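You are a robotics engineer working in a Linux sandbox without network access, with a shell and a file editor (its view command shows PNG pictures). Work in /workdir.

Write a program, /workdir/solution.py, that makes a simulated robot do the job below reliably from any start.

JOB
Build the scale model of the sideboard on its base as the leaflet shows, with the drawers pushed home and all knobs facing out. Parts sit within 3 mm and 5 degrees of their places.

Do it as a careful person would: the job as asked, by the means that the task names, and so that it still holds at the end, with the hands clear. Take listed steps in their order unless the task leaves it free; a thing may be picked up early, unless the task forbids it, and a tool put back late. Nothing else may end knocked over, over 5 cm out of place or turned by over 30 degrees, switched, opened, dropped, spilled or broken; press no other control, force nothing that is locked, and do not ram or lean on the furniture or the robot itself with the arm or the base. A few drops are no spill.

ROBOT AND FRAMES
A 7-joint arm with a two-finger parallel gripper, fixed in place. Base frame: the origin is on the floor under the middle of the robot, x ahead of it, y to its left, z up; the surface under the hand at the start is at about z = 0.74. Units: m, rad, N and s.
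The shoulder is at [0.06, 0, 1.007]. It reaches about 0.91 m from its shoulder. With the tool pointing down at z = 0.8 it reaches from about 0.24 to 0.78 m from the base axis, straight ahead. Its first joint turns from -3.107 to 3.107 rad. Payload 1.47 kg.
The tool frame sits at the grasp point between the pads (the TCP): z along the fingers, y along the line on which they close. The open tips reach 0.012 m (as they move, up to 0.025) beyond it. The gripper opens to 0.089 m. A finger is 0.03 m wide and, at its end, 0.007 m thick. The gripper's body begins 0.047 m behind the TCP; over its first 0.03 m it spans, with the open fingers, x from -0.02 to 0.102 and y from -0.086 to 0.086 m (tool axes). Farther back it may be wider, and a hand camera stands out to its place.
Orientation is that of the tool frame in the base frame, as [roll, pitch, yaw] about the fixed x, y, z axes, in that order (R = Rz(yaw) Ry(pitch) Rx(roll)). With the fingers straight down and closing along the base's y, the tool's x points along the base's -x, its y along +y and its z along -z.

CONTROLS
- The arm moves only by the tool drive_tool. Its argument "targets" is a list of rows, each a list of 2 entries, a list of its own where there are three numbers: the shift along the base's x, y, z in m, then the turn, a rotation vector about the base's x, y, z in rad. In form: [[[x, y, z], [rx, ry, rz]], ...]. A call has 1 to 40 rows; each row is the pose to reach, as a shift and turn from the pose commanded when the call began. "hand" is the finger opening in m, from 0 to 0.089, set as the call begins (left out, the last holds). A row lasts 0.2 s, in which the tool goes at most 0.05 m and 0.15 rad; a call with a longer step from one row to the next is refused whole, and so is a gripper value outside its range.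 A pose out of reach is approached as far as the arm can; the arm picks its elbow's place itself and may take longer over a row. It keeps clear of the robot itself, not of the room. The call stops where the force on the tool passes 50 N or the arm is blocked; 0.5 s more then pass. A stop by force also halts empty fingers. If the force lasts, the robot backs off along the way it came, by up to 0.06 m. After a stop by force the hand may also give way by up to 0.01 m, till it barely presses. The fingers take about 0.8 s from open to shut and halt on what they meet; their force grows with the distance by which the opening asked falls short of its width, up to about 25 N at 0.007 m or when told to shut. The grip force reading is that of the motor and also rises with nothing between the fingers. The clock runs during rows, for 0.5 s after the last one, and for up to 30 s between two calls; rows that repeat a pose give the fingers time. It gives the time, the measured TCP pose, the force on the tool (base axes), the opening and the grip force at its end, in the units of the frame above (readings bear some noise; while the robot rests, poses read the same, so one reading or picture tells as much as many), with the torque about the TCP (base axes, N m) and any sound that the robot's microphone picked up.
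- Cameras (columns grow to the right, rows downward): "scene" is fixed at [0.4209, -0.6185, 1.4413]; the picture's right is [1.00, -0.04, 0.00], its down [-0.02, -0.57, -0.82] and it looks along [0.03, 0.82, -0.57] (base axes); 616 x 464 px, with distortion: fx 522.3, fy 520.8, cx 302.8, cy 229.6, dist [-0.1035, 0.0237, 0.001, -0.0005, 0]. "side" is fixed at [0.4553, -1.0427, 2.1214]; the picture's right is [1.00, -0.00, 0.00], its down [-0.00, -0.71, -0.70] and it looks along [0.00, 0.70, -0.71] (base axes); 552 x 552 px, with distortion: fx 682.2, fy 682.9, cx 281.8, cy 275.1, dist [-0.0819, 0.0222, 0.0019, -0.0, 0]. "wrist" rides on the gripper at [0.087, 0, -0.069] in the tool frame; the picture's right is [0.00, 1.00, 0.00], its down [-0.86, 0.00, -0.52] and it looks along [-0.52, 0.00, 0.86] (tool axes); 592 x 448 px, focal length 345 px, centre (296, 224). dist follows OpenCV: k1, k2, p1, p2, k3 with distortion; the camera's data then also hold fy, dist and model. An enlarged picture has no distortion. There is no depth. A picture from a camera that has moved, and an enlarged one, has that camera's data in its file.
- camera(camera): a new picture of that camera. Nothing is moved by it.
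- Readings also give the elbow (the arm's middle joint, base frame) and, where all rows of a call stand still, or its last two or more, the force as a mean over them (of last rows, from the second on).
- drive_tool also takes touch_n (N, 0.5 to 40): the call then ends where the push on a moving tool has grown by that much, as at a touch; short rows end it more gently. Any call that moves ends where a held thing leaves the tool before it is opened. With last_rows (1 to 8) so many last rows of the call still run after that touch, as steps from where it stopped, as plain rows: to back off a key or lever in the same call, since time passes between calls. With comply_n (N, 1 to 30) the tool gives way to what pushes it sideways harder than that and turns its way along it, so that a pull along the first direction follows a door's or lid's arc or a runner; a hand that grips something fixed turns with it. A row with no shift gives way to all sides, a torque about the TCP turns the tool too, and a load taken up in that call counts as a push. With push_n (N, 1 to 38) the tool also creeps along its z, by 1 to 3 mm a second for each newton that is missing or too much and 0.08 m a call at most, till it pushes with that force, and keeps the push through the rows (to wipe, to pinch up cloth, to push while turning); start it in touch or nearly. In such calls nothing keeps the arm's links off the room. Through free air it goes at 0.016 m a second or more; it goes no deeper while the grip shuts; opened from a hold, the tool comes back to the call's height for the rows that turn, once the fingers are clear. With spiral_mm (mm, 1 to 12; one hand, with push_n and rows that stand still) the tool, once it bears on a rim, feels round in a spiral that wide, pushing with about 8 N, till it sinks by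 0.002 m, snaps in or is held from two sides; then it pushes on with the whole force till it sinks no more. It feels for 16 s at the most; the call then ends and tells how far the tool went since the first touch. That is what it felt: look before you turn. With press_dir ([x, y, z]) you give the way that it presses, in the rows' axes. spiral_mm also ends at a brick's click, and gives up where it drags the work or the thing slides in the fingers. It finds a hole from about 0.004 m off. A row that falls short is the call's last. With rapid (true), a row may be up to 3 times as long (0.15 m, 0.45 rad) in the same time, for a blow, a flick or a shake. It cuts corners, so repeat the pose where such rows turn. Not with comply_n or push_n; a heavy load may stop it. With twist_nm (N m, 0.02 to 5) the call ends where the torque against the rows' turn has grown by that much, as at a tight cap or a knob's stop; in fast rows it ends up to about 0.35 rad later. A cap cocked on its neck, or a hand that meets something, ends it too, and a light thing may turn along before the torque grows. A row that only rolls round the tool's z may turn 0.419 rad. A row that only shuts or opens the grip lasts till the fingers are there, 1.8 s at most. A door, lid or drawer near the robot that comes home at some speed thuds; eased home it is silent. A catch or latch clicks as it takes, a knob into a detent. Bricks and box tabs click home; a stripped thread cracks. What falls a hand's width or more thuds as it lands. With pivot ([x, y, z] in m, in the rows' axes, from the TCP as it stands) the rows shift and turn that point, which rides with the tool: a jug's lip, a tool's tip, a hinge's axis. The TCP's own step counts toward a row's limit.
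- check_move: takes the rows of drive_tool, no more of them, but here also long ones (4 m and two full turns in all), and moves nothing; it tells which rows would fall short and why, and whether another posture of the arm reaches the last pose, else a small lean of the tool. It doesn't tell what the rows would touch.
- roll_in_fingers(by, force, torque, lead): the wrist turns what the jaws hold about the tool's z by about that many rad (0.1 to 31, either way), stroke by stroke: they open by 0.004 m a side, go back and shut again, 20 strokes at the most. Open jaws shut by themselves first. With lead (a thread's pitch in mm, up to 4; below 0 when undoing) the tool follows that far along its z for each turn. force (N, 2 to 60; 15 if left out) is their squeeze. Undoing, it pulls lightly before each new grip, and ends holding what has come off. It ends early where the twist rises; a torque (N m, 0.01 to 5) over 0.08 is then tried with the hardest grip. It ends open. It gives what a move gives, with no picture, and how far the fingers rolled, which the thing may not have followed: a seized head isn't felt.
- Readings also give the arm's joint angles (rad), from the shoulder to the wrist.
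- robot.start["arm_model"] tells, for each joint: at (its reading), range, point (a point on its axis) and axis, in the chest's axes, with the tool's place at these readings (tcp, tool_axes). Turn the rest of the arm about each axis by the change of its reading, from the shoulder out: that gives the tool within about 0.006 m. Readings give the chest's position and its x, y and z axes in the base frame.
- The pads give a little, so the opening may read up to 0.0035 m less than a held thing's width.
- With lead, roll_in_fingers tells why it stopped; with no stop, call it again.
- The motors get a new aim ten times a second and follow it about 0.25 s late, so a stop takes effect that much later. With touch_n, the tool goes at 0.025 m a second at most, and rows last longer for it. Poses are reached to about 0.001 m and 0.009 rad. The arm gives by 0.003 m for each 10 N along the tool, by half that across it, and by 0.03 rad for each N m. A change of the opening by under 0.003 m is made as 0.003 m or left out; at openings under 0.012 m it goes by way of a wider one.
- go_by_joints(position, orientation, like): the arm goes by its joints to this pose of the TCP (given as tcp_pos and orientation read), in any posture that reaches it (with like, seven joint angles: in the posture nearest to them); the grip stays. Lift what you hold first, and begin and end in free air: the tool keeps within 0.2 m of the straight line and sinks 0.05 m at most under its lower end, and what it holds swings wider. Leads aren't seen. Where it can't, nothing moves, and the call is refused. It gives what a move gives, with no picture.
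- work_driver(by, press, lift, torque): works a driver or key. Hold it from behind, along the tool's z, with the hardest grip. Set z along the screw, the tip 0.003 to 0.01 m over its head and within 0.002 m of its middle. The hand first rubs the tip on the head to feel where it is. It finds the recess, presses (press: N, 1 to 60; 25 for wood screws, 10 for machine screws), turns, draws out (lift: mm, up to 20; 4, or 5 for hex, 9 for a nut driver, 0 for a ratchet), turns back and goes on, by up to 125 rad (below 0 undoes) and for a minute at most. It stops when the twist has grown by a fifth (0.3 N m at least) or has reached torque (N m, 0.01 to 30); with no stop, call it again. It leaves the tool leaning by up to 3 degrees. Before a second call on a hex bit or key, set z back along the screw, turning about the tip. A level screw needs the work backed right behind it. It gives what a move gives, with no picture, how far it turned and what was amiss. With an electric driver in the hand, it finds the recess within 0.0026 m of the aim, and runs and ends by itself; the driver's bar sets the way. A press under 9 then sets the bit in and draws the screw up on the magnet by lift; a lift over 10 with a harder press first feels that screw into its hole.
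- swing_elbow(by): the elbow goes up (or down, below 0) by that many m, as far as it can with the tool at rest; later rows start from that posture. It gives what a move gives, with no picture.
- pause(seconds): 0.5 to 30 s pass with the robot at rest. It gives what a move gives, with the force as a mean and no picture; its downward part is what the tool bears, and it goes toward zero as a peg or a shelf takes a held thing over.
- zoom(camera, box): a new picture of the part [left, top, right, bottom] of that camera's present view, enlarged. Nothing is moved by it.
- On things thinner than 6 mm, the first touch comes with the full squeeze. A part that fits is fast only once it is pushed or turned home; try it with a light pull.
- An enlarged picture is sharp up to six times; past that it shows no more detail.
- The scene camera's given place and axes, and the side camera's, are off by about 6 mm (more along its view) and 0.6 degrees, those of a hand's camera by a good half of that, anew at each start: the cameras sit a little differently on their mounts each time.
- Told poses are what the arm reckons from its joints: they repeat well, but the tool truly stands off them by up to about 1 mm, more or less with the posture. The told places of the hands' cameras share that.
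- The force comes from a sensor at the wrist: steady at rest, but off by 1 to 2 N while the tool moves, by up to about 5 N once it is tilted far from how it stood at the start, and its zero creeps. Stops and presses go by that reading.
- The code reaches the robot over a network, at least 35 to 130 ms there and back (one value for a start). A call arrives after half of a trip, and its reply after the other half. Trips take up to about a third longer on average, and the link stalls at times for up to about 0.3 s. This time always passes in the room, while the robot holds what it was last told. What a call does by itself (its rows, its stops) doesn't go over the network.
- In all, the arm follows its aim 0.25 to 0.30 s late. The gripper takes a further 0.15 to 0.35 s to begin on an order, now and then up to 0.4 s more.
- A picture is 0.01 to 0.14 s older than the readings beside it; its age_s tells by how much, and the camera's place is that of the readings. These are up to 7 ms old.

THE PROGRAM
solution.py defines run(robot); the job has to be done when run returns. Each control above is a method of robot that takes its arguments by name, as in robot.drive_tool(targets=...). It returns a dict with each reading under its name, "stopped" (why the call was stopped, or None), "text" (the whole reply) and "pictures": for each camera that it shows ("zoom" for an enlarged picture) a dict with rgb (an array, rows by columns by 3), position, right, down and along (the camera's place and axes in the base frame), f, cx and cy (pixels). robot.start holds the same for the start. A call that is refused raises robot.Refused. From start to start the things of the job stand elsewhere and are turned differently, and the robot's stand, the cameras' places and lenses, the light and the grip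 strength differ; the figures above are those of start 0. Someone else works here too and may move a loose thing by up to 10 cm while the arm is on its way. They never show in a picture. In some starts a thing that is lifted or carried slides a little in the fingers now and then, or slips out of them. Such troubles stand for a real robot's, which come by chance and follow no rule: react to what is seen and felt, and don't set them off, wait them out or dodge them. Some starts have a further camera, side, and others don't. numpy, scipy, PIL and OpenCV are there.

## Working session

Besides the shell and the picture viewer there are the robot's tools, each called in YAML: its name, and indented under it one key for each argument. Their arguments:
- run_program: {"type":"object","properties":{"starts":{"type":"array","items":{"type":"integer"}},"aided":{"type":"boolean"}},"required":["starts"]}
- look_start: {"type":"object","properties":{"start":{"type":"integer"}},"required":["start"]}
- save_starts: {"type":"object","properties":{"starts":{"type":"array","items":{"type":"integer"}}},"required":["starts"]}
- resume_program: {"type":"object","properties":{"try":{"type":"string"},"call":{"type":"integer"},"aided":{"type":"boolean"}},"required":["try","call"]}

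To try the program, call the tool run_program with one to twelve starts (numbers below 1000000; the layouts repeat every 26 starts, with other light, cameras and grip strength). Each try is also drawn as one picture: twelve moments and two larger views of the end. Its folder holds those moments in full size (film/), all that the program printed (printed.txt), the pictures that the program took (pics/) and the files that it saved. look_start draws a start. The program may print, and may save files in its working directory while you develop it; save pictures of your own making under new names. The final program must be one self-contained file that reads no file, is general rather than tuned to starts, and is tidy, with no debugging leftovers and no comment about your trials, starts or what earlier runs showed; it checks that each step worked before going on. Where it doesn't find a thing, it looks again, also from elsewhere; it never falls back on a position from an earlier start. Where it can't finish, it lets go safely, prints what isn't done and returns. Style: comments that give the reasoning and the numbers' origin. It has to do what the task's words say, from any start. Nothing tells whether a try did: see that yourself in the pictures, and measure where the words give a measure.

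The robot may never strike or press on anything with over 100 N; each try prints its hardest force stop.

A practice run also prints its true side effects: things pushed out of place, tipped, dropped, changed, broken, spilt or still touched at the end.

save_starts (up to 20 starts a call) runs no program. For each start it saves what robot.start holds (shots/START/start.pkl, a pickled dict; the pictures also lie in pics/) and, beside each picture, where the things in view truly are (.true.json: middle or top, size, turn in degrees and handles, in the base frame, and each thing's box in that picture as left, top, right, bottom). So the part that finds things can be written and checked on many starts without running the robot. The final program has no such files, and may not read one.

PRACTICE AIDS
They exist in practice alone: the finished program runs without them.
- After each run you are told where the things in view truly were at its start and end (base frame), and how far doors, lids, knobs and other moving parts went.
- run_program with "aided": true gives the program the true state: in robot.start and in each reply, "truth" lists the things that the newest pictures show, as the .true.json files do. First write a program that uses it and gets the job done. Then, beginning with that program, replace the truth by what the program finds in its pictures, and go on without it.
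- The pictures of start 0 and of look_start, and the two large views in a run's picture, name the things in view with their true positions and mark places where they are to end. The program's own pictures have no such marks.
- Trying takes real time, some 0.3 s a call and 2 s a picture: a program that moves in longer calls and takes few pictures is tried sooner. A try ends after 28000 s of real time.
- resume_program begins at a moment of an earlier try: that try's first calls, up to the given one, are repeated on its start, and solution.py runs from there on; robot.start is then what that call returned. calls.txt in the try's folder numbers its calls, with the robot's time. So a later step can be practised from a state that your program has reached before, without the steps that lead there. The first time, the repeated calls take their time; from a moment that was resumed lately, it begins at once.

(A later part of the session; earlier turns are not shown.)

```bash
cd /workdir; sed -n 1,260p src/f_job.py
```

```text
# ---------------------------------------------------------------------------- planning

def way_out(tool):
    """The steepest way up that runs along the pads."""
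    way = Z - tool[2, 1] * tool[:3, 1]
    return way / np.linalg.norm(way)


class Move:
    """A part, the grasp on it, and the pose in which it is to be let go at a place."""

    def __init__(self, part, grasp, place, goal, cost):
        self.part, self.grasp, self.place, self.goal, self.cost = part, grasp, place, goal, cost
        self.tool, self.opening, self.depth = grasp.tool, grasp.opening, grasp.depth


class Drag:
    """A part, the tool's pose on it as the shut fingertips bear on it, and the shift that frees it."""

    def __init__(self, part, tool, shift):
        self.part, self.tool, self.shift, self.opening, self.depth = part, inverse(part.frame) @ tool, shift, 0.0, 5.0


def toppled(part):
    """The part's pose once nothing props it up: on the bench, on the face that is lowest now."""
    ups = np.r_[part.frame[:3, :3].T, -part.frame[:3, :3].T]
    up = ups[np.argmax(ups[:, 2] / np.tile(part.kind.size, 2))]
    turn = pose(turn=Rotation.align_vectors([Z], [up])[0].as_rotvec()) @ pose(turn=turn_of(part.frame))
    return pose(part.frame[:3, 3] * (1, 1, 0)) @ resting(part.kind.body, turn)


class Planner:
    """Works out, without moving, how the hand can bring a part to its place."""

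    def __init__(self, joints, bench):
        self.joints, self.bench = joints, bench

    def effort(self, tool, openings, obstacles, way=-Z, stroke=0.0):
        """What it costs the hand to come to this pose along the way and to leave it upwards."""
        # Leaning by more than about 65 degrees, the wrist would come down to the bench.
        if tool[2, 2] > -0.4 or min(map(self.joints.spare_reach, (tool, shifted(tool, -way * (stroke + 20))))) < 2:
            return np.inf
        body, least = sum((fingers(opening) for opening in openings), HAND_BODY), 5.0
        for shift in (0 * Z, 10 * way_out(tool), 25 * way_out(tool), -way * stroke / 2):
            least = body.at(shifted(tool, shift)).gap(obstacles, least)
            if least < 0.6:
                return np.inf
        return 0.3 * max(0.0, 3 - least) + self.joints.strain(tool)

    def effort_at(self, place, tool, grasp, obstacles):
        """The least effort of delivering to the place, and how far short of it the part is let go."""
        # Only a slot can strip a board from fingers that barely span it.
        if grasp.width >= WIDEST and not place.holder:
            return np.inf, 0.0
        for short in place.shorts:
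            effort = self.effort(shifted(tool, -short * place.way), (grasp.width, grasp.release), obstacles,
                                 place.way, place.stroke - short)
            if effort < np.inf:
                break
        return effort, short

    def direct(self, parts, places, limit=np.inf):
        """The easiest move of one of the parts to one of the places, or None."""
        best = None
        for part in parts if places else ():
            obstacles = self.bench.obstacles(part)
            for grasp in itertools.takewhile(lambda grasp: grasp.cost < limit, part.kind.grasps):
                # Fingers that barely span a board have to be pressed down over it.
                if grasp.width >= WIDEST and part.frame[2, :3] @ grasp.up < 0.98:
                    continue
                taking = grasp.cost + self.effort(part.frame @ grasp.tool, (grasp.width, grasp.opening), obstacles)
                if taking < limit:
                    for place, turn in itertools.product(places, part.kind.alike):
                        cost = taking + place.cost
                        if cost < limit:
                            cost += self.effort_at(place, place.frame @ turn @ grasp.closed, grasp, obstacles)[0]
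                        if cost < limit:
                            best, limit = Move(part, grasp, place, place.frame @ turn, cost), cost
        return best

    def cost_from(self, part, frame, places, limit):
        """What it would cost to move the part on to one of the places if it lay at this pose."""
        kept, part.frame = part.frame, frame
        move = self.direct([part], places, limit)
        part.frame = kept
        return move.cost if move else np.inf

    def stages(self, kind):
        """Places where a part can be set down to be taken anew, in groups, the handiest first."""
        for holder in self.bench.holders:
            spots = [holder.frame @ spot for spot in holder.kind.spots if kind in holder.kind.kinds]
            free = [spot for spot in spots if all(np.linalg.norm((spot - part.frame)[:2, 3]) > 12 for part in self.bench.parts)]
            for rests in ([UPRIGHT], kind.sideways) if free else ():
                yield [Place(kind, shifted(spot @ spin(Z, turn) @ rest, (resting(kind.shape, rest) - resting(kind.shape))[:3, 3]),
                             -Z, 18, holder=holder) for spot, turn, rest in itertools.product(free, (0, 180), rests)]
        for rest in kind.rests:
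            middles = itertools.islice(self.bench.bare_spots(np.linalg.norm(kind.size) / 2 + 8), 8)
            yield [Place(kind, pose(middle) @ spin(Z, turn) @ resting(kind.shape, rest), -Z, 8, (0, 5))
                   for middle, turn in itertools.product(middles, range(0, 360, 45))]

    def drag(self, parts, places, limit):
        """The shortest drag after which one of the parts can go straight to one of the places, or None."""
        for length, part, angle in itertools.product((20, 35, 55, 80, 110, 150), parts, range(-90, 270, 45)):
            way = (self.bench.base.frame @ spin(Z, angle))[:3, 0]
            others, end = solids_of(self.bench.things(part)), shifted(toppled(part), length * way)
            room = min(part.solids().gap(others) - 0.5, 4.0)
            # It goes 10 mm further than needed, since it may lag behind the fingers.
            shift = (length + 10) * way
            if (all(part.solids().at(pose(share * shift)).gap(others) > room for share in np.linspace(0.1, 1, 10))
                    and part.shape.solids.at(end).gap(others) > 0 and self.bench.inside(part.frame[:3, 3] + shift) > 25
                    and self.cost_from(part, end, places, limit) < limit):
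                tool = self.press_on(part, part.frame[:3, 3], -Z, shift)
                if tool is not None:
                    return Drag(part, tool, shift)
        return None

    def press_on(self, part, point, way, shift):
        """The easiest pose in which the shut fingertips, coming along the way towards the point,
        meet the part, and from which they are free to make the shift; or None."""
        obstacles, best, limit = self.bench.obstacles(part).grown(1.5), None, np.inf
        for lean, turn, axis in itertools.product((0, -15, 15, -30, 30), range(0, 360, 90), (X, Y)):
            tool = spin(Z, heading(part.frame[:3, 0]) + turn) @ spin(X, 180) @ spin(axis, lean)
            corners = fingers(0.0).at(tool).corners().reshape(-1, 3)
            tip = corners[corners[:, 2] < corners[:, 2].min() + 0.5].mean(0)
            tool = touching(shifted(tool, point - tip), way, 0.0, part.solids())
            cost = abs(lean) / 20 + (axis is Y) + sum(self.effort(shifted(tool, share * shift), (0.0,), obstacles)
                                                      for share in (0, 0.5, 1))
            if cost < limit:
                best, limit = tool, cost
        return best

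    def next_step(self, parts, place):
        """A move to the place, or else a move or a drag that leads towards one; None if there is none.

        The hand turns a part by a quarter turn at most, so one that has fallen over may take several moves.
        """
        goals, step = [place], self.direct(parts, [place])
        for stages in self.stages(place.kind) if step is None else ():
            for stage in stages:
                stage.cost = 1 + self.cost_from(parts[0], stage.frame, goals, 3.0 if stage.frame[2, 2] > 0.9 else 20.0)
            goals += [stage for stage in stages if stage.cost < np.inf]
            step = self.direct(parts, stages)
            if step:
                break
        return step or self.drag(parts, goals, 3.0 if place.kind is PLANK else 20.0)


# ---------------------------------------------------------------------------- the job

class Builder:
    """Picks parts up and puts them in their places."""

    def __init__(self, arm, bench):
        self.arm, self.bench, self.planner = arm, bench, Planner(arm.joints, bench)
        # The part in the hand, the grasp on it, its pose in the tool frame and where it came from.
        self.part = self.grasp = self.held = self.origin = None

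    def holding(self):
        return self.part is not None and abs(self.arm.opening - self.grasp.width) < 2.0

    # ------------------------------------------------------------------------ seeing

    def look_round(self, part, place, frame):
        """Views of the part, at about this pose, and its place; also the hand's error against the place.

        The arm's own idea of its pose is off by up to 1 mm, differently in each posture, and the
        fixed cameras' by as much. So each view is first shifted to agree with the things round
        the place. The fixed cameras matter: the hand's camera sees a pinched board edge on.
        """
        points = (part.shape.solids.at(frame) + part.shape.solids.at(place.frame)).corners()
        guides = [place.holder] if place.holder else [self.bench.base] + [
            wall for wall in self.bench.parts if wall.seated and wall.kind in (END, DIVIDER)]
        guide = Shape.joined([(thing.shape, inverse(place.frame) @ thing.frame) for thing in guides])
        blockers = self.bench.obstacles(part, *guides) + part.shape.solids.at(frame)
        views, errors = [self.arm.look(points)] + self.bench.watch(points), []
        for view in views:
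            fit = refine([view], guide, place.frame, leeway(1, 1, 0.3, 0.03, 0.03, 0.15), blockers)
            errors.append(place.frame @ inverse(fit.frame) if fit.score > 0.6 else np.eye(4))
            view.told = errors[-1] @ view.told
        views[0].robot = views[0].robot.at(errors[0])
        return views, errors[0]

    def look_in_hand(self, place):
        """Measures how the part sits between the pads; gives the shift of the place, as the arm reckons."""
        part = self.part
        if not self.holding():
            raise Trouble(f"the {part.kind.name} has left the fingers")
        views, error = self.look_round(part, place, self.arm.at @ self.held)
        tool, others = error @ self.arm.at, self.bench.obstacles(part)
        pivot = tool @ pose((tip_reach(self.grasp.width) - self.grasp.depth / 2) * Z)
        spread = leeway(1.0, 0.7, 1.0, 0.7, 1.0, 0.7)
        fit = refine(views, part.shape, tool @ self.held, spread, others, pivot)
        # Between flat pads it can only slide along them and turn about their normal.
        for span, turn, step in ((10, 15, 1.0), (26, 60, 2.0)):
            if step == 1.0 or fit.score < 0.7:
                slid = locate(views, part.shape, tool @ self.held, leeway(span, 0, span, 0, turn, 0), step * spread,
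                              others, pivot, step)
                fit = slid if slid.score > fit.score + 0.03 else fit
        if fit.score < 0.55:
            raise Trouble(f"the {part.kind.name} does not sit in the hand as it should")
        self.held = inverse(tool) @ fit.frame
        return inverse(error)

    def come_over(self, step):
        """Goes over the step's part and measures it from there; gives whether it lies as was planned for."""
        arm, part, before = self.arm, step.part, step.part.frame
        tool = before @ step.tool
        hover = arm.joints.within_reach(shifted(tool, (step.depth + 35) * way_out(tool)))
        stations = [hover]
        if part.kind is PLANK:
            # Its ends are out of sight from the middle.
            stations.insert(0, arm.joints.within_reach(shifted(hover, 150 * hover[:3, 0] * (1, 1, 0) + 70 * Z)))
        views = []
        for station in stations:
            arm.travel(station, self.bench.obstacles(), opening=step.opening)
            views.append(arm.look(part.solids().corners()))
        # One view tells height and tilt less well than they are known, so at first these are held.
        fit = Fit(before)
        for span, turn, slack, grid in ((6, 4, 1, 1.0), (6, 4, 3, 1.0), (20, 15, 2, 2.0)):
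            if fit.score < 0.8:
                found = locate(views, part.shape, before, leeway(span, span, 0, 0, 0, turn),
                               leeway(2, 2, 0.4 * slack, 0.5 * slack, 0.5 * slack, 1.5), self.bench.obstacles(part), step=grid)
                fit = found if found.score > fit.score + 0.05 else fit
        if fit.score < 0.7:
            raise Trouble(f"the {part.kind.name} is not where it was")
        part.frame = fit.frame
        return distance(part.frame, before) < 4 and angle_between(part.frame, before) < 3

    def look_at_seat(self, part, place):
        """Measures a part that has been let go at its place; if the hand hides it, also from the front."""
        arm, views, along = self.arm, [], np.abs(place.way @ place.frame[:3, :3])
        arm.go(arm.joints.within_reach(shifted(arm.aim, 30 * Z)), hand=max(arm.opening, 50.0) / 1000)
        for rolls in (None, (135, -135), (-135, 135)):
            if rolls:
                self.bench.move_to_view(place.frame[:3, 3], 260, rolls=(*rolls, 90, -90, 0), slants=(31, 15))
            views += self.look_round(part, place, place.frame)[0]
            fit = locate(views, part.shape, place.frame, leeway(*(2 + 11 * along), 0, 1.2, 0), leeway(*(1 + along), 1, 1, 1),
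                         self.bench.obstacles(part), place.frame)
            print(f"  seated: {apply(inverse(place.frame), fit.frame[:3, 3]).round(1)} {angle_between(fit.frame, place.frame):.1f} {fit.score:.2f}/{fit.shown:.0f} proud {place.proud(fit.frame, part.shape.points).max():.1f}")  # DEV
            if fit.score > 0.7 and fit.shown > 45:
                break
        if fit.score < 0.6 or not place.holds(fit.frame):
            raise Trouble(f"the {part.kind.name} is not in its place")
        part.frame = fit.frame

    # ------------------------------------------------------------------------ handling

    def pick(self, part, grasp, place):
        """Takes the part and lifts it free; from inside the place, it is drawn out the way it went in."""
        arm = self.arm
        tool = part.frame @ grasp.tool
        stopped = arm.go(shifted(tool, (grasp.depth + 5) * way_out(tool)))
        # 12 mm under the width gives the full squeeze, and keeps the tips off the bench if they miss.
        shut = grasp.width - 12 if grasp.width > 24 else 0.0
        if not stopped and shut and fingers(grasp.width).at(shifted(tool, -2.5 * Z)).gap(self.bench.obstacles(part)) < 0:
            # The tips ride over a thin part's chamfers unless they are pressed down beside it as they close.
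            arm.grip(min(grasp.width + 5, WIDEST))
            arm.feel(shifted(tool, -8 * Z), 3.0)
            for opening in (arm.opening, shut):
                arm.rub([arm.aim] * 3, 12.0, hand=min(opening, WIDEST) / 1000)
```

```bash
cd /workdir; sed -n 261,490p src/f_job.py; cat dev/hook.py dev/drop.py dev/cfg.py dev/brief.sh dev/ed.py
```

```text
        elif stopped or arm.feel(tool) > 1.0:
            raise Trouble(f"the fingers met something on their way to the {part.kind.name}")
        else:
            arm.grip(shut)
        self.part, self.grasp, self.held = part, grasp, inverse(grasp.closed)
        if not self.holding():
            raise Trouble(f"the fingers did not close on the {part.kind.name}")
        if place.holds(part.frame):
            stuck = arm.feel(shifted(tool, -(place.stroke + 5) * place.way), 8.0)
        else:
            self.origin = Place(part.kind, part.frame, -Z, 18, holder=self.bench.holder_of(part))
            stuck = arm.go(shifted(tool, 20 * Z), 10.0)
        if stuck:
            raise Trouble(f"the {part.kind.name} did not come free")
        arm.aim = arm.at

    def drag(self, part, tool, shift):
        """Slides the part over the bench under the fingertips, whose rubber grips better than the bench."""
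        arm = self.arm
        arm.go(shifted(tool, 6 * Z))
        arm.feel(shifted(tool, -3 * Z), 4.0)
        start = arm.aim
        arm.rub(arm.line(shifted(start, shift), 5.0), 6.0)
        part.frame = shifted(toppled(part), (arm.at - start)[:3, 3] * (1, 1, 0))
        arm.go(shifted(arm.aim, 25 * Z))

    def slide_in(self, tool, way, beyond):
        """Feels along the way to the tool pose, giving way to chamfers; gives how far short it ends."""
        arm, unloaded = self.arm, self.arm.force
        for _ in range(4):
            left = arm.feel(shifted(tool, beyond * way)) - beyond
            if left < 1.2:
                break
            # Pressed 2 mm further, about 5 N, a chamfer pushes towards the opening.
            stop = arm.aim
            arm.follow([shifted(stop, 2.0 * way)] * 2)
            push = arm.force - unloaded
            aside = push - (push @ way) * way
            print(f"  left {left:.1f} push {(push @ tool[:3, :3]).round(1)}")  # DEV
            if np.linalg.norm(aside) < 0.8 and -push @ way > 1.5:
                break
            nudge = 0.5 * aside / max(np.linalg.norm(aside), 0.8)
            tool = shifted(tool, nudge)
            arm.go(shifted(stop, nudge - way))
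        return left

    def put(self, place, goal):
        """Brings the held part along the place's way, by touch, and lets it go."""
        arm, part, obstacles = self.arm, self.part, self.bench.obstacles(self.part)

        def tool_at(shift, back):
            return shifted(shift @ goal @ inverse(self.held), place.lift - back * place.way)

        arm.travel(tool_at(np.eye(4), place.stroke + 25), obstacles, part.shape.solids.at(self.held))
        shift = self.look_in_hand(place)
        across = [axis for axis in goal[:3, :3].T if abs(axis @ place.way) < 0.5]
        # Clearances and chamfers take up about 1 mm, so after two misses it is tried that far to each side.
        for offset in ((0, 0), (0, 0), (1, 0), (-1, 0), (0, 1), (0, -1)):
            for _ in range(3):
                if arm.go(tool_at(shift, place.stroke + 4)):
                    raise Trouble(f"the {part.kind.name} touched something")
                shift = shifted(self.look_in_hand(place), np.dot(offset, across))
                if distance(tool_at(shift, place.stroke + 4), arm.aim) < 2.0:
                    break
            effort, short = self.planner.effort_at(place, goal @ inverse(self.held), self.grasp, obstacles)
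            if effort == np.inf:
                raise Trouble(f"the {part.kind.name} has slid too far in the fingers")
            arm.go(tool_at(shift, place.stroke + 3))
            # The walls are loose, and would tip if a drawer were pushed far beyond home.
            left = self.slide_in(tool_at(shift, short), place.way, 0.0 if short else 2.0 if place.lift.any() else 3.5)
            print(f"  left {left:.1f} short {short}")  # DEV
            if left < 1.2:
                self.release(shifted(goal, -short * place.way))
                return
        raise Trouble(f"the {part.kind.name} does not go in")

    def release(self, frame):
        arm = self.arm
        arm.grip(self.grasp.release)
        if self.grasp.width >= WIDEST:
            # The fingers cannot open any further, so they are drawn off the board, which its slot holds back.
            arm.go(shifted(arm.aim, 10 * frame[:3, :3] @ self.grasp.up), 2.0)
            arm.grip(WIDEST - 9)
            if self.holding():
                raise Trouble(f"the {self.part.kind.name} sticks between the fingers")
        self.part.frame, self.part = frame, None
        arm.go(shifted(arm.aim, (self.grasp.depth + 6) * way_out(arm.aim)), 15.0)

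    def carry_out(self, step, place):
        """Does a step on the way to the place."""
        part = step.part
        if isinstance(step, Drag):
            self.drag(part, part.frame @ step.tool, step.shift)
            return
        self.pick(part, step.grasp, place)
        self.put(step.place, step.goal)
        if step.place is not place:
            part.frame = step.goal

    def push_home(self, part, place):
        """Pushes the part where it stands proudest, with shut fingertips; gives whether it felt home."""
        arm, kind = self.arm, part.kind
        # A drawer is pushed by its knob, and the others on top: in the middle, or at an end that is up.
        points = [(0, -46, -3)] if kind is DRAWER else [kind.size * (x, 0, 0.5) for x in (0, -0.35, 0.35)]
        proud = place.proud(part.frame, points)
        point = points[proud.argmax() if np.ptp(proud) > 2 else 0]
        back = -(proud.max() + 6) * place.way
        seen, part.frame = part.frame, place.frame
        home = self.planner.press_on(part, apply(place.frame, point), place.way, back)
        part.frame = seen
        if home is None:
            raise Trouble(f"the fingers cannot get at the {kind.name}")
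        arm.travel(shifted(home, back), self.bench.obstacles(), opening=0.0)
        unloaded = arm.force
        left = arm.feel(shifted(home, 2 * place.way), 4.0) - 2
        touched = left > -2 or (unloaded - arm.force) @ place.way > 1.5
        print(f"  pushed {left:.1f} {touched}")  # DEV
        if left > 1.5 and kind is PLANK:
            # It rests on the tenons. Turns 1 mm apart cannot pass over their 1.2 mm chamfers.
            arm.rub([shifted(arm.aim, spin(Z, 360 * radius)[:3, 0] * radius) for radius in np.linspace(0.5, 3.5, 36)], 5.0)
            left = (home - arm.at)[:3, 3] @ place.way
            print(f"  rubbed {left:.1f}")  # DEV
        arm.go(shifted(home, back), 15.0)
        return touched and left < 1.5

    def seat(self, part, place):
        """Sees that a part at its place is home, and pushes it if it is not."""
        def proud():
            return place.proud(part.frame, part.shape.points).max()

        for _ in range(3):
            felt_home = proud() > 1.0 and self.push_home(part, place)
            self.look_at_seat(part, place)
            # The pictures tell the depth to about 1.5 mm; a touch is surer.
            if proud() < (4.0 if felt_home else 2.2):
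                part.frame, part.seated = place.frame, True
                return
        raise Trouble(f"the {part.kind.name} does not go home")

    def put_back(self):
        """Returns the held part to where it came from; if it does not go in there, it is set on top."""
        arm = self.arm
        try:
            self.put(self.origin, self.origin.frame)
        except Trouble:
            if self.holding():
                tool = self.origin.frame @ inverse(self.held)
                arm.travel(shifted(tool, 50 * Z), self.bench.obstacles(self.part), self.part.shape.solids.at(self.held))
                arm.feel(shifted(tool, -10 * Z))
                self.release(arm.at @ self.held)

    def recover(self, part, place):
        """Frees the hand and finds out where the part is now."""
        arm = self.arm
        spot = (arm.at @ self.held if self.part else part.frame)[:3, 3]
        if self.holding():
            inside = place.holds(arm.at @ self.held)
            if arm.feel(shifted(arm.aim, -place.way * place.stroke if inside else 20 * Z), 8.0) > 5:
                self.release(arm.at @ self.held)
            else:
                self.put_back()
            spot = (arm.at @ self.held if self.part else part.frame)[:3, 3]
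        self.part = None
        arm.go(arm.joints.within_reach(shifted(arm.aim, 40 * way_out(arm.aim))), 15.0)
        self.bench.find_again(part, spot)

    def fill(self, place):
        """Brings a part home to the place, and begins anew from wherever a mishap leaves it."""
        parts = [part for part in self.bench.parts if part.kind is place.kind and not part.seated]
        part, moved, tried_seating, troubles = parts[0], False, False, []
        stuck = f"no {place.kind.name} can be taken so that it goes in its place"
        for _ in range(20):
            try:
                inside = place.holds(part.frame)
                tried_seating = inside and not tried_seating
                if tried_seating:
                    self.seat(part, place)
                    return
                # After a mishap the same part comes first: it may lean on one of its fellows.
                step = (inside or moved) and self.planner.next_step([part], place)
                step = step or not inside and self.planner.next_step(parts, place)
                if not step:
                    raise Trouble(stuck)
                part, moved = step.part, True
                if self.come_over(step):
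                    self.carry_out(step, place)
            except Trouble as trouble:
                print(f"Trying again: {trouble}.")
                troubles.append(str(trouble))
                self.recover(part, place)
                if troubles.count(stuck) > 1 or troubles.count(troubles[-1]) > 4:
                    raise
        raise Trouble(f"the {place.kind.name} could not be brought home")

    def build(self, steps):
        """Fills the places step by step, and strikes each from its list when it is done."""
        for places in steps:
            # The order within a step is free, and taking the other parts may free one that has fallen among them.
            for last_turn in (False, True):
                for place in list(places):
                    try:
                        self.fill(place.at(self.bench.base.frame))
                        places.remove(place)
                    except Trouble:
                        if last_turn:
                            raise


def run(robot):
    arm = Arm(robot)
    bench = Bench(arm)
    builder, steps = Builder(arm, bench), [list(places) for places in STEPS]
    try:
        arm.unfold()
        bench.survey()
        builder.build(steps)
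    except (Trouble, robot.Refused) as trouble:
        print(f"Stopped: {trouble}. Not in place: {', '.join(place.kind.name for places in steps for place in places)}.")
        with contextlib.suppress(Trouble, robot.Refused):
            if builder.holding():
                builder.put_back()
    else:
        print("The sideboard is built.")
    with contextlib.suppress(Trouble, robot.Refused):
        arm.rise(TABLE + 300)
# ---- dev hook
import pickle as _pickle, sys as _sys, traceback as _tb, time as _time
_LOG=open('log.txt','w'); _N=[0]; _REC=[]; _DEPTH=[0]; _T=[0.0]
_print=print
def print(*a):
    _print(*a,file=_LOG); _LOG.flush()
    if str(a[0]).startswith(('Stopped','The sideboard')): _print(*a)
def _ps(F):
    return '(%.1f %.1f %.1f | %.1f %.1f %.1f)'%(*F[:3,3],*np.degrees(turn_of(F)))
def _name(shape):
    for k,v in globals().items():
        if v is shape or getattr(v,'shape',None) is shape or getattr(v,'full',None) is shape: return k
    return 'guide'
def _wrap(fn):
    def inner(views,shape,start,*a,**k):
        _DEPTH[0]+=1
        try: fit=fn(views,shape,start,*a,**k)
        finally: _DEPTH[0]-=1
        caller=_sys._getframe(1).f_code.co_name
        if _DEPTH[0]==0 and caller not in ('detect','fit_from','<genexpr>'):
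            print('    #%d %s %s %s pics %s score %.2f shown %d d=%s'%(len(_REC),caller,fn.__name__,_name(shape),[v.number for v in views][-3:],fit.score,fit.shown,_ps(inverse(start)@fit.frame)))
            _REC.append(dict(caller=caller,fn=fn.__name__,views=[v.number for v in views],shape=_name(shape),start=start,args=[_plain(x) for x in a],kw={n:_plain(x) for n,x in k.items()},frame=fit.frame,tolds=[v.told for v in views],guide=_plain(shape) if _name(shape)=='guide' and len(shape.points)<4000 else None))
        return fit
    return inner
def _plain(x):
    if isinstance(x,Solids): return ('Solids',x.axes,x.centres,x.halves)
    if isinstance(x,Shape): return ('Shape',_plain(x.solids),*[getattr(x,n).astype(np.float32) for n in ('points','tangents','normals','chamfers','weights')])
    return x
refine=_wrap(refine); locate=_wrap(locate)
_VIEWS=[]; _vinit=View.__init__
_LENSES=[]
def _init(self,picture,lens,robot=Solids()):
    _vinit(self,picture,lens,robot); self.number=len(_VIEWS)
    if lens not in _LENSES: _LENSES.append(lens)
    _VIEWS.append(dict(png=cv2.imencode('.jpg',picture['rgb'],[1,97,cv2.IMWRITE_JPEG_SAMPLING_FACTOR,cv2.IMWRITE_JPEG_SAMPLING_FACTOR_444])[1],told=self.told,f=self.focal,c=self.centre,robot=_plain(robot),lens=_LENSES.index(lens),call=_R[0].n))
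View.__init__=_init
_CALLS=[]
class _Robot:
    def __init__(s,r): s.r=r; s.start=r.start; s.Refused=r.Refused; s.n=0
    def __getattr__(s,name):
        f=getattr(s.r,name)
        def call(**k):
            rep=f(**k); s.n+=1; _T[0]=rep.get('time_s',_T[0])
            _CALLS.append((s.n,name,k,{a:b for a,b in rep.items() if a not in ('pictures','truth')}))
            if rep.get('stopped'): print('      call %d t=%.0f %s stopped: %s F=%s w=%.1f'%(s.n,_T[0],name,rep['stopped'][:150],rep.get('contact_force'),1000*rep.get('gripper_width',0)))
            extra=[l for l in rep.get('text','').split('\n') if any(w in l.lower() for w in ('sound','heard','short','thud','click'))]
            if extra and not rep.get('stopped'): print('      call %d t=%.0f text: %s'%(s.n,_T[0],' | '.join(extra)[:200]))
            return rep
        return call
def _trace(cls,name,show):
    f=getattr(cls,name)
    def inner(self,*a,**k):
        print('%s call %d t=%.0f cpu=%.0f: %s'%(name,_R[0].n,_T[0],_time.process_time(),show(self,*a)))
        return f(self,*a,**k)
    setattr(cls,name,inner)
_R=[None]
_trace(Builder,'pick',lambda s,p,g,pl:'%s at %s tilt %.0f cost %.2f w %.0f d %.0f tool %s'%(p.kind.name,_ps(p.frame),np.degrees(np.arccos(np.clip(p.frame[2,2],-1,1))),g.cost,g.width,g.depth,np.round(s.arm.joints.polar(p.frame@g.tool))))
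_trace(Builder,'put',lambda s,p,g:'%s w=%.1f q=%s'%(_ps(inverse(s.bench.base.frame)@g),s.arm.opening,s.arm.angles.round(1)))
_trace(Builder,'fill',lambda s,p:'===== %s lens %s'%(p.kind.name,_ps(s.arm.camera.lens.offset)))
_trace(Builder,'drag',lambda s,p,t,sh:'%s at %s by %s tool %s'%(p.kind.name,_ps(inverse(s.bench.base.frame)@p.frame),sh.round(),np.round(s.arm.joints.polar(t))))
_trace(Builder,'push_home',lambda s,p,pl:'%s'%(p.kind.name))
_trace(Builder,'put_back',lambda s:'')
_trace(Arm,'unfold',lambda s:'q=%s'%s.angles.round(1))
_trace(Bench,'find_again',lambda s,p,spot:'%s at %s spot %s'%(p.kind.name,_ps(p.frame),np.round(spot)))
_STATES=[]
def _state(b):
    return dict(base=b.base.frame,fixtures=[(_name(t.shape),t.frame) for t in b.fixtures+b.holders],green=b.green,top=b.top,
        parts=[(_name(p.shape),p.frame,p.seated) for p in b.parts])
_fill=Builder.fill
def _fill2(self,place):
    _STATES.append(_state(self.bench))
    _fill(self,place)
Builder.fill=_fill2
_DROPS=[]; _search_near=Bench.search_near
def _search_near2(self,views,part,middle,*a):
    _DROPS.append(dict(part=self.parts.index(part),last=pose(middle),h=0,k=0,views=[v.number for v in views],state=_state(self),truth=None))
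    _pickle.dump(_DROPS,open('drops.pkl','wb'))
    ok=_search_near(self,views,part,middle,*a)
    print('  search_near pics',[v.number for v in views],ok,_ps(part.frame),'cpu=%.0f'%_time.process_time())
    return ok
Bench.search_near=_search_near2
_recover=Builder.recover
def _recover2(self,part,place):
    if str(_sys.exc_info()[1])!='dropped': _print(('trouble t=%.0f %s'%(_T[0],_sys.exc_info()[1]))[:120])
    _R[0].camera(camera='scene')
    _recover(self,part,place)
Builder.recover=_recover2
_run=run
def run(robot):
    _R[0]=_Robot(robot)
    try: _run(_R[0])
    except Exception:
        t=_tb.format_exc(); print(t); _print(t[-400:])
    finally:
        _pickle.dump(dict(views=_VIEWS,rec=_REC,states=_STATES,lenses=[l.offset for l in _LENSES],calls=_CALLS,start={k:v for k,v in robot.start.items() if k!="pictures"}),open('rec.pkl','wb'))
        _print('end t=%.0f cpu=%.0f'%(_T[0],_time.process_time()))
# ---- dev: opens the fingers at a random row of a carry, to exercise the recovery
_RNG=[None]; _DROPPED=set(); _put=Builder.put; _fill3=Builder.fill
def _put2(self,place,goal):
    arm,part=self.arm,self.part
    if _RNG[0] is None: _RNG[0]=np.random.default_rng(int(abs(self.bench.base.frame[0,3]))+_SEED)
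    rng=_RNG[0]
    if id(part) not in _DROPPED and _sys._getframe(1).f_code.co_name=='carry_out':
        _DROPPED.add(id(part))
        if rng.uniform()<_ODDS.get(part.kind.name.split()[-1],0):
            tool=shifted(goal@inverse(self.held),place.lift-(place.stroke+25)*place.way)
            path=arm.free_route(tool,hand(arm.opening)+part.shape.solids.at(self.held),self.bench.obstacles(part))
            k=int(rng.integers(0,min(len(path)-2,_ROWS)))
            if k: arm.follow(path[:k])
            _print('DROP',part.kind.name,'row',k,'of',len(path),'t=%.0f'%_T[0]); print('DROP',part.kind.name,k,len(path))
            arm.follow(path[k:k+2],hand=min(89,arm.opening+14)/1000)
            raise Trouble('dropped')
    _put(self,place,goal)
Builder.put=_put2
def _fill4(self,place):
    _fill3(self,place)
    if place.kind.name.split()[-1]==_LAST and not any(p.kind.name.split()[-1]==_LAST and not p.seated for p in self.bench.parts): raise _R[0].Refused('enough')
Builder.fill=_fill4
_SEED=0; _ROWS=8; _LAST=''; _ODDS=dict(shelf=0.3,backboard=1,door=1,drawer=0.3,plank=0.3)
#!/bin/bash
# short digest of a run's log
grep -E "fill call|left|pushed|rubbed|Trying|Stopped|put_back|search_near|drag call|seated|text:|DROP|^pick|^put" /workdir/runs/$1/log.txt | grep -v "drive_tool stopped" | sed -E 's/fill call ([0-9]+) t=([0-9]+) cpu=[0-9]+: ===== ([a-z ]+) lens.*/\n[\1] \3:/; s/ short 0(\.0)?$//; s/  +/ /g; s/ moment .*//; s/search_near pics \[([0-9]+),[^]]*\] (\w+) \(([^|]*)\|.*/found@\1 \2 \3/; s/^pick call ([0-9]+).* tilt/pick@\1 tilt/; s/^put call.*/put/; s/^(drag|put_back) call ([0-9]+)[^:]*:/\1@\2/; s/Trying again/TRY/; s/ tool \[.*//; s/ seated: \[[^]]*\]/seat/' | tr '\n' '~' | sed 's/~~/\n/g; s/~/;/g' | cut -c1-${2:-700} | grep -E "${3:-.}"
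def sub(f,a,b,n=1):
    s=open(f).read(); assert s.count(a)>=1,(f,a); open(f,'w').write(s.replace(a,b,n))
def between(f,a,b,new):
    s=open(f).read(); i=s.index(a); j=s.index(b,i) if b else len(s); open(f,'w').write(s[:i]+new+s[j:])
A,B,C,D,E_,F=['src/'+n+'.py' for n in ('a_geom','b_vision','c_arm','d_kit','e_bench','f_job')]
```

```bash
cd /workdir; ls runs | tail -12; dev/brief.sh 025_start9 1200; grep -n "recognised\|search_near\|find_again" runs/025_start9/log.txt | cut -c1-400; cat dev/t_find.py; cat dev/state.py; cat dev/rec.py
```

```text
017_start9
019_start26
020_start26
021_start26
022_start26
023_start27
024_start28
024_start29
025_start10
025_start11
025_start12
025_start9
;[54] end:;pick@56 tilt 3 cost 0.00 w 10 d 22;put; left -0.1;seat 0.2 0.90/493 proud -0.0
[76] end:;pick@78 tilt 3 cost 0.00 w 10 d 22;put;TRY: the part slipped out of the fingers.; found@40 False 35.6 490.6 800.0 ; found@63 False 35.6 490.5 800.0 ; found@86 False 35.7 490.6 800.0 ; found@109 False 35.8 490.5 800.0 
[240] end:;TRY: the end is not where it was.; found@120 False 35.8 490.4 800.0 ; found@143 False 35.7 490.5 800.0 ; found@166 False 35.7 490.5 800.0 ; found@189 False 35.7 490.5 800.0 ;Stopped: a end is lost. Not in place: end, divider, divider, divider, wide shelf, wide shelf, narrow shelf, narrow shelf, wide backboard, wide backboard, narrow backboard, narrow backboard, drawer, drawer, drawer, door, door, top plank, top plank.;
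42:find_again call 85 t=167 cpu=41: end at (35.3 490.7 800.0 | -1.0 -2.6 -39.4) spot [ 36. 491. 929.]
48:  recognised [(0.15, 1137, [35.0, 490.0, 800.0]), (0.49, 292, [-177.0, 726.0, 752.0]), (0.49, 292, [-177.0, 726.0, 752.0]), (0.41, 169, [-178.0, 734.0, 748.0])]
49:  search_near pics [40, 41, 42, 43, 44, 45, 46, 47, 48, 49] False (35.6 490.6 800.0 | -1.0 -2.7 -39.4) cpu=75
52:  recognised [(0.27, 456, [35.0, 491.0, 800.0]), (0.0, 0, [75.0, 467.0, 745.0]), (0.0, 0, [75.0, 467.0, 745.0]), (0.0, 0, [75.0, 467.0, 745.0])]
59:  recognised [(0.16, 1134, [36.0, 490.0, 800.0]), (0.44, 197, [-200.0, 755.0, 744.0]), (0.44, 197, [-200.0, 755.0, 744.0]), (0.44, 260, [-198.0, 751.0, 748.0])]
60:  search_near pics [63, 64, 65, 66, 67, 68, 69, 70, 71, 72] False (35.6 490.5 800.0 | -1.0 -2.7 -39.4) cpu=117
62:  recognised [(0.36, 725, [36.0, 490.0, 799.0]), (0.0, 0, [63.0, 456.0, 745.0]), (0.0, 0, [63.0, 456.0, 745.0]), (0.0, 0, [63.0, 456.0, 745.0])]
68:  recognised [(0.14, 1136, [36.0, 491.0, 800.0]), (0.53, 210, [-207.0, 755.0, 746.0]), (0.53, 210, [-207.0, 755.0, 746.0]), (0.44, 253, [-194.0, 751.0, 750.0])]
69:  search_near pics [86, 87, 88, 89, 90, 91, 92, 93, 94, 95] False (35.7 490.6 800.0 | -1.0 -2.7 -39.4) cpu=167
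73:  recognised [(0.25, 390, [36.0, 490.0, 800.0]), (1.0, 10, [503.0, 20.0, 745.0]), (1.0, 10, [503.0, 20.0, 745.0]), (1.0, 10, [503.0, 20.0, 745.0])]
80:  recognised [(0.13, 1099, [37.0, 491.0, 799.0]), (0.58, 231, [106.0, 623.0, 742.0]), (0.58, 231, [106.0, 623.0, 742.0]), (0.47, 173, [-199.0, 752.0, 748.0])]
81:  search_near pics [109, 110, 111, 112, 113, 114, 115, 116, 117, 118] False (35.8 490.5 800.0 | -1.0 -2.7 -39.4) cpu=217
87:find_again call 245 t=542 cpu=217: end at (35.8 490.5 800.0 | -1.0 -2.7 -39.4) spot [ 36. 491. 800.]
93:  recognised [(0.14, 1102, [37.0, 490.0, 800.0]), (0.45, 177, [-200.0, 749.0, 748.0]), (0.45, 177, [-200.0, 749.0, 748.0]), (0.47, 285, [-177.0, 726.0, 751.0])]
94:  search_near pics [120, 121, 122, 123, 124, 125, 126, 127, 128, 129] False (35.8 490.4 800.0 | -1.0 -2.7 -39.4) cpu=255
97:  recognised [(0.28, 452, [35.0, 490.0, 800.0]), (0.72, 15, [74.0, 467.0, 744.0]), (0.72, 15, [74.0, 467.0, 744.0]), (0.56, 175, [494.0, 34.0, 775.0])]
104:  recognised [(0.15, 1001, [35.0, 490.0, 799.0]), (0.54, 221, [106.0, 623.0, 742.0]), (0.54, 221, [106.0, 623.0, 742.0]), (0.49, 228, [-196.0, 754.0, 748.0])]
105:  search_near pics [143, 144, 145, 146, 147, 148, 149, 150, 151, 152] False (35.7 490.5 800.0 | -1.0 -2.6 -39.4) cpu=308
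107:  recognised [(0.33, 729, [36.0, 490.0, 800.0]), (0.0, 0, [63.0, 456.0, 745.0]), (0.0, 0, [63.0, 456.0, 745.0]), (0.0, 0, [63.0, 456.0, 745.0])]
113:  recognised [(0.14, 1163, [36.0, 491.0, 800.0]), (0.37, 164, [-94.0, 757.0, 777.0]), (0.37, 164, [-94.0, 757.0, 777.0]), (0.39, 287, [-95.0, 757.0, 776.0])]
114:  search_near pics [166, 167, 168, 169, 170, 171, 172, 173, 174, 175] False (35.7 490.5 800.0 | -1.0 -2.6 -39.4) cpu=360
117:  recognised [(0.25, 390, [36.0, 490.0, 800.0]), (1.0, 9, [503.0, 20.0, 745.0]), (1.0, 9, [503.0, 20.0, 745.0]), (1.0, 9, [503.0, 20.0, 745.0])]
124:  recognised [(0.16, 1137, [35.0, 490.0, 800.0]), (0.53, 244, [106.0, 623.0, 742.0]), (0.53, 244, [106.0, 623.0, 742.0]), (0.45, 256, [-193.0, 752.0, 750.0])]
125:  search_near pics [189, 190, 191, 192, 193, 194, 195, 196, 197, 198] False (35.7 490.5 800.0 | -1.0 -2.6 -39.4) cpu=412
from dev.state import *
from dev.dropview import drops
import multiprocessing as mp, io, contextlib
def one(job):
    from dev.t15 import prep
    run,k=job
    V,rec,R=loadrec(run); D=drops(run); d=D[k]
    b=bench_from(d['state'],R); part=b.parts[d['part']]
    views=[V[i] for i in d['views']][:NV]
    middle=np.r_[d['last'][:2,3],TABLE+45]
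    t=time.process_time(); out=io.StringIO()
    with contextlib.redirect_stdout(out): ok=b.search_near(views,part,middle)
    tr=d['truth']; tr=tr['things'] if isinstance(tr,dict) else tr
    c=part.solids().corners().reshape(-1,3); loc=apply(inverse(part.frame),c); c=apply(part.frame,(loc.min(0)+loc.max(0))/2)
    cand=[o for o in (tr or []) if part.kind.name.split()[-1] in o['name']]
    e=min([(round(float(np.linalg.norm(1000*np.array(o['centre'])-c)),1),o['tilt']) for o in cand] or [None])
    im=draw(views[4 if len(views)>4 else 0],[part],1,b.obstacles(part)); h,w=im.shape[:2]
    im=cv2.resize(im[h//8:h*7//8,w//8:w*7//8],(400,300),interpolation=cv2.INTER_AREA); cv2.putText(im,f'{run[-2:]}.{k} {ok}',(3,14),0,0.5,(255,255,0),1)
    sc=[x.split(',')[:2] for x in out.getvalue().replace('np.float64','').split('((')[1:]]
    return f"{run[-2:]}.{k} {part.kind.name:16} {ok} err {e} tilt {np.degrees(np.arccos(abs(part.frame[2,2]))):.0f} {' '.join(a[:-1]+'/'+b.strip() for a,b in sc)} {time.process_time()-t:.0f}s",im,part.frame,[p.frame for p in b.parts]
NV=int(os.environ.get('NV',6))
if __name__=='__main__':
    cv2.setNumThreads(1)
    jobs=[(r,k) for r in sys.argv[1:] for k in range(len(drops(r)))]
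    with mp.Pool(mp.cpu_count()) as p: res=p.map(one,jobs,1)
    for r in res: print(r[0])
    pickle.dump(list(zip(jobs,res)),open('/tmp/found.pkl','wb'))
from dev.rec import *
class FakeArm: pass
def bench_from(st,R):
    b=Bench.__new__(Bench); b.arm=FakeArm(); b.arm.joints=Kinematics(R['start']); b.cameras=[]
    b.green,b.top=st['green'],st['top']; b.fixtures=[]; b.holders=[]; b.parts=[]
    for n,f in st['fixtures']:
        g=globals()[n]
        if isinstance(g,Holder): b.holders.append(Part(g,f))
        else: b.fixtures.append(Thing(g,f))
    b.base=b.fixtures[0]
    for n,f,*r in st['parts']:
        p=Part(globals()[n],f); p.seated=r[-1]; b.parts.append(p)
    return b
from dev.lib import *
def loadrec(run):
    R=pickle.load(open(f'/workdir/runs/{run}/rec.pkl','rb'))
    lenses=[Lens() for l in R['lenses']]
    for l,o in zip(lenses,R['lenses']): l.offset=o
    class L:
        def __getitem__(s,i):
            d=R['views'][i]; t=d['told']
            v=View(dict(rgb=cv2.imdecode(d['png'],1),f=d['f'],cx=d['c'][0],cy=d['c'][1],right=t[:3,0],down=t[:3,1],along=t[:3,2],position=t[:3,3]/1000),lenses[d['lens']],unplain(d['robot'])); v.number=i
            return v
        def __len__(s): return len(R['views'])
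        def of(s,r):
            vs=[s[i] for i in r['views']]
            for v,t in zip(vs,r['tolds']): v.told=t
            return vs
    return L(),R['rec'],R
def unplain(x):
    if isinstance(x,tuple) and x and isinstance(x[0],str):
        if x[0]=='Solids': return Solids(*x[1:])
        s=Shape.__new__(Shape); s.solids=unplain(x[1]); s.points,s.tangents,s.normals,s.chamfers,s.weights=[a.astype(float) for a in x[2:]]
        return s
    return x
def shape_of(r):
    if r['shape']=='guide': return unplain(r['guide'])
    g=globals()[r['shape']]
    return g if isinstance(g,Shape) else g.shape
def blockers_of(r): return [unplain(x) for x in r['args'] if isinstance(x,tuple) and isinstance(x[0],str)][0]
if __name__=='__main__':
    run=sys.argv[1]; V,rec,R=loadrec(run)
    ims=[]
    for a in sys.argv[2:]:
        if a[0]=='r':
            r=rec[int(a[1:])]
            ims+=[draw(v,[Thing(shape_of(r),r['frame'])],1,blockers_of(r)) for v in V.of(r)[-3:]]
        else: ims.append(V[int(a)].image.astype(np.uint8))
    ims=[cv2.resize(i,(592,448)) for i in ims]
    mont(ims,'v/a.png',min(3,len(ims)) if len(ims)!=4 else 2,1.0 if len(ims)<=6 else 0.8)
```

```bash
cd /workdir; python3 -m dev.rec 025_start9 40 43 44 45 46 47
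```

```text
(no output)
```

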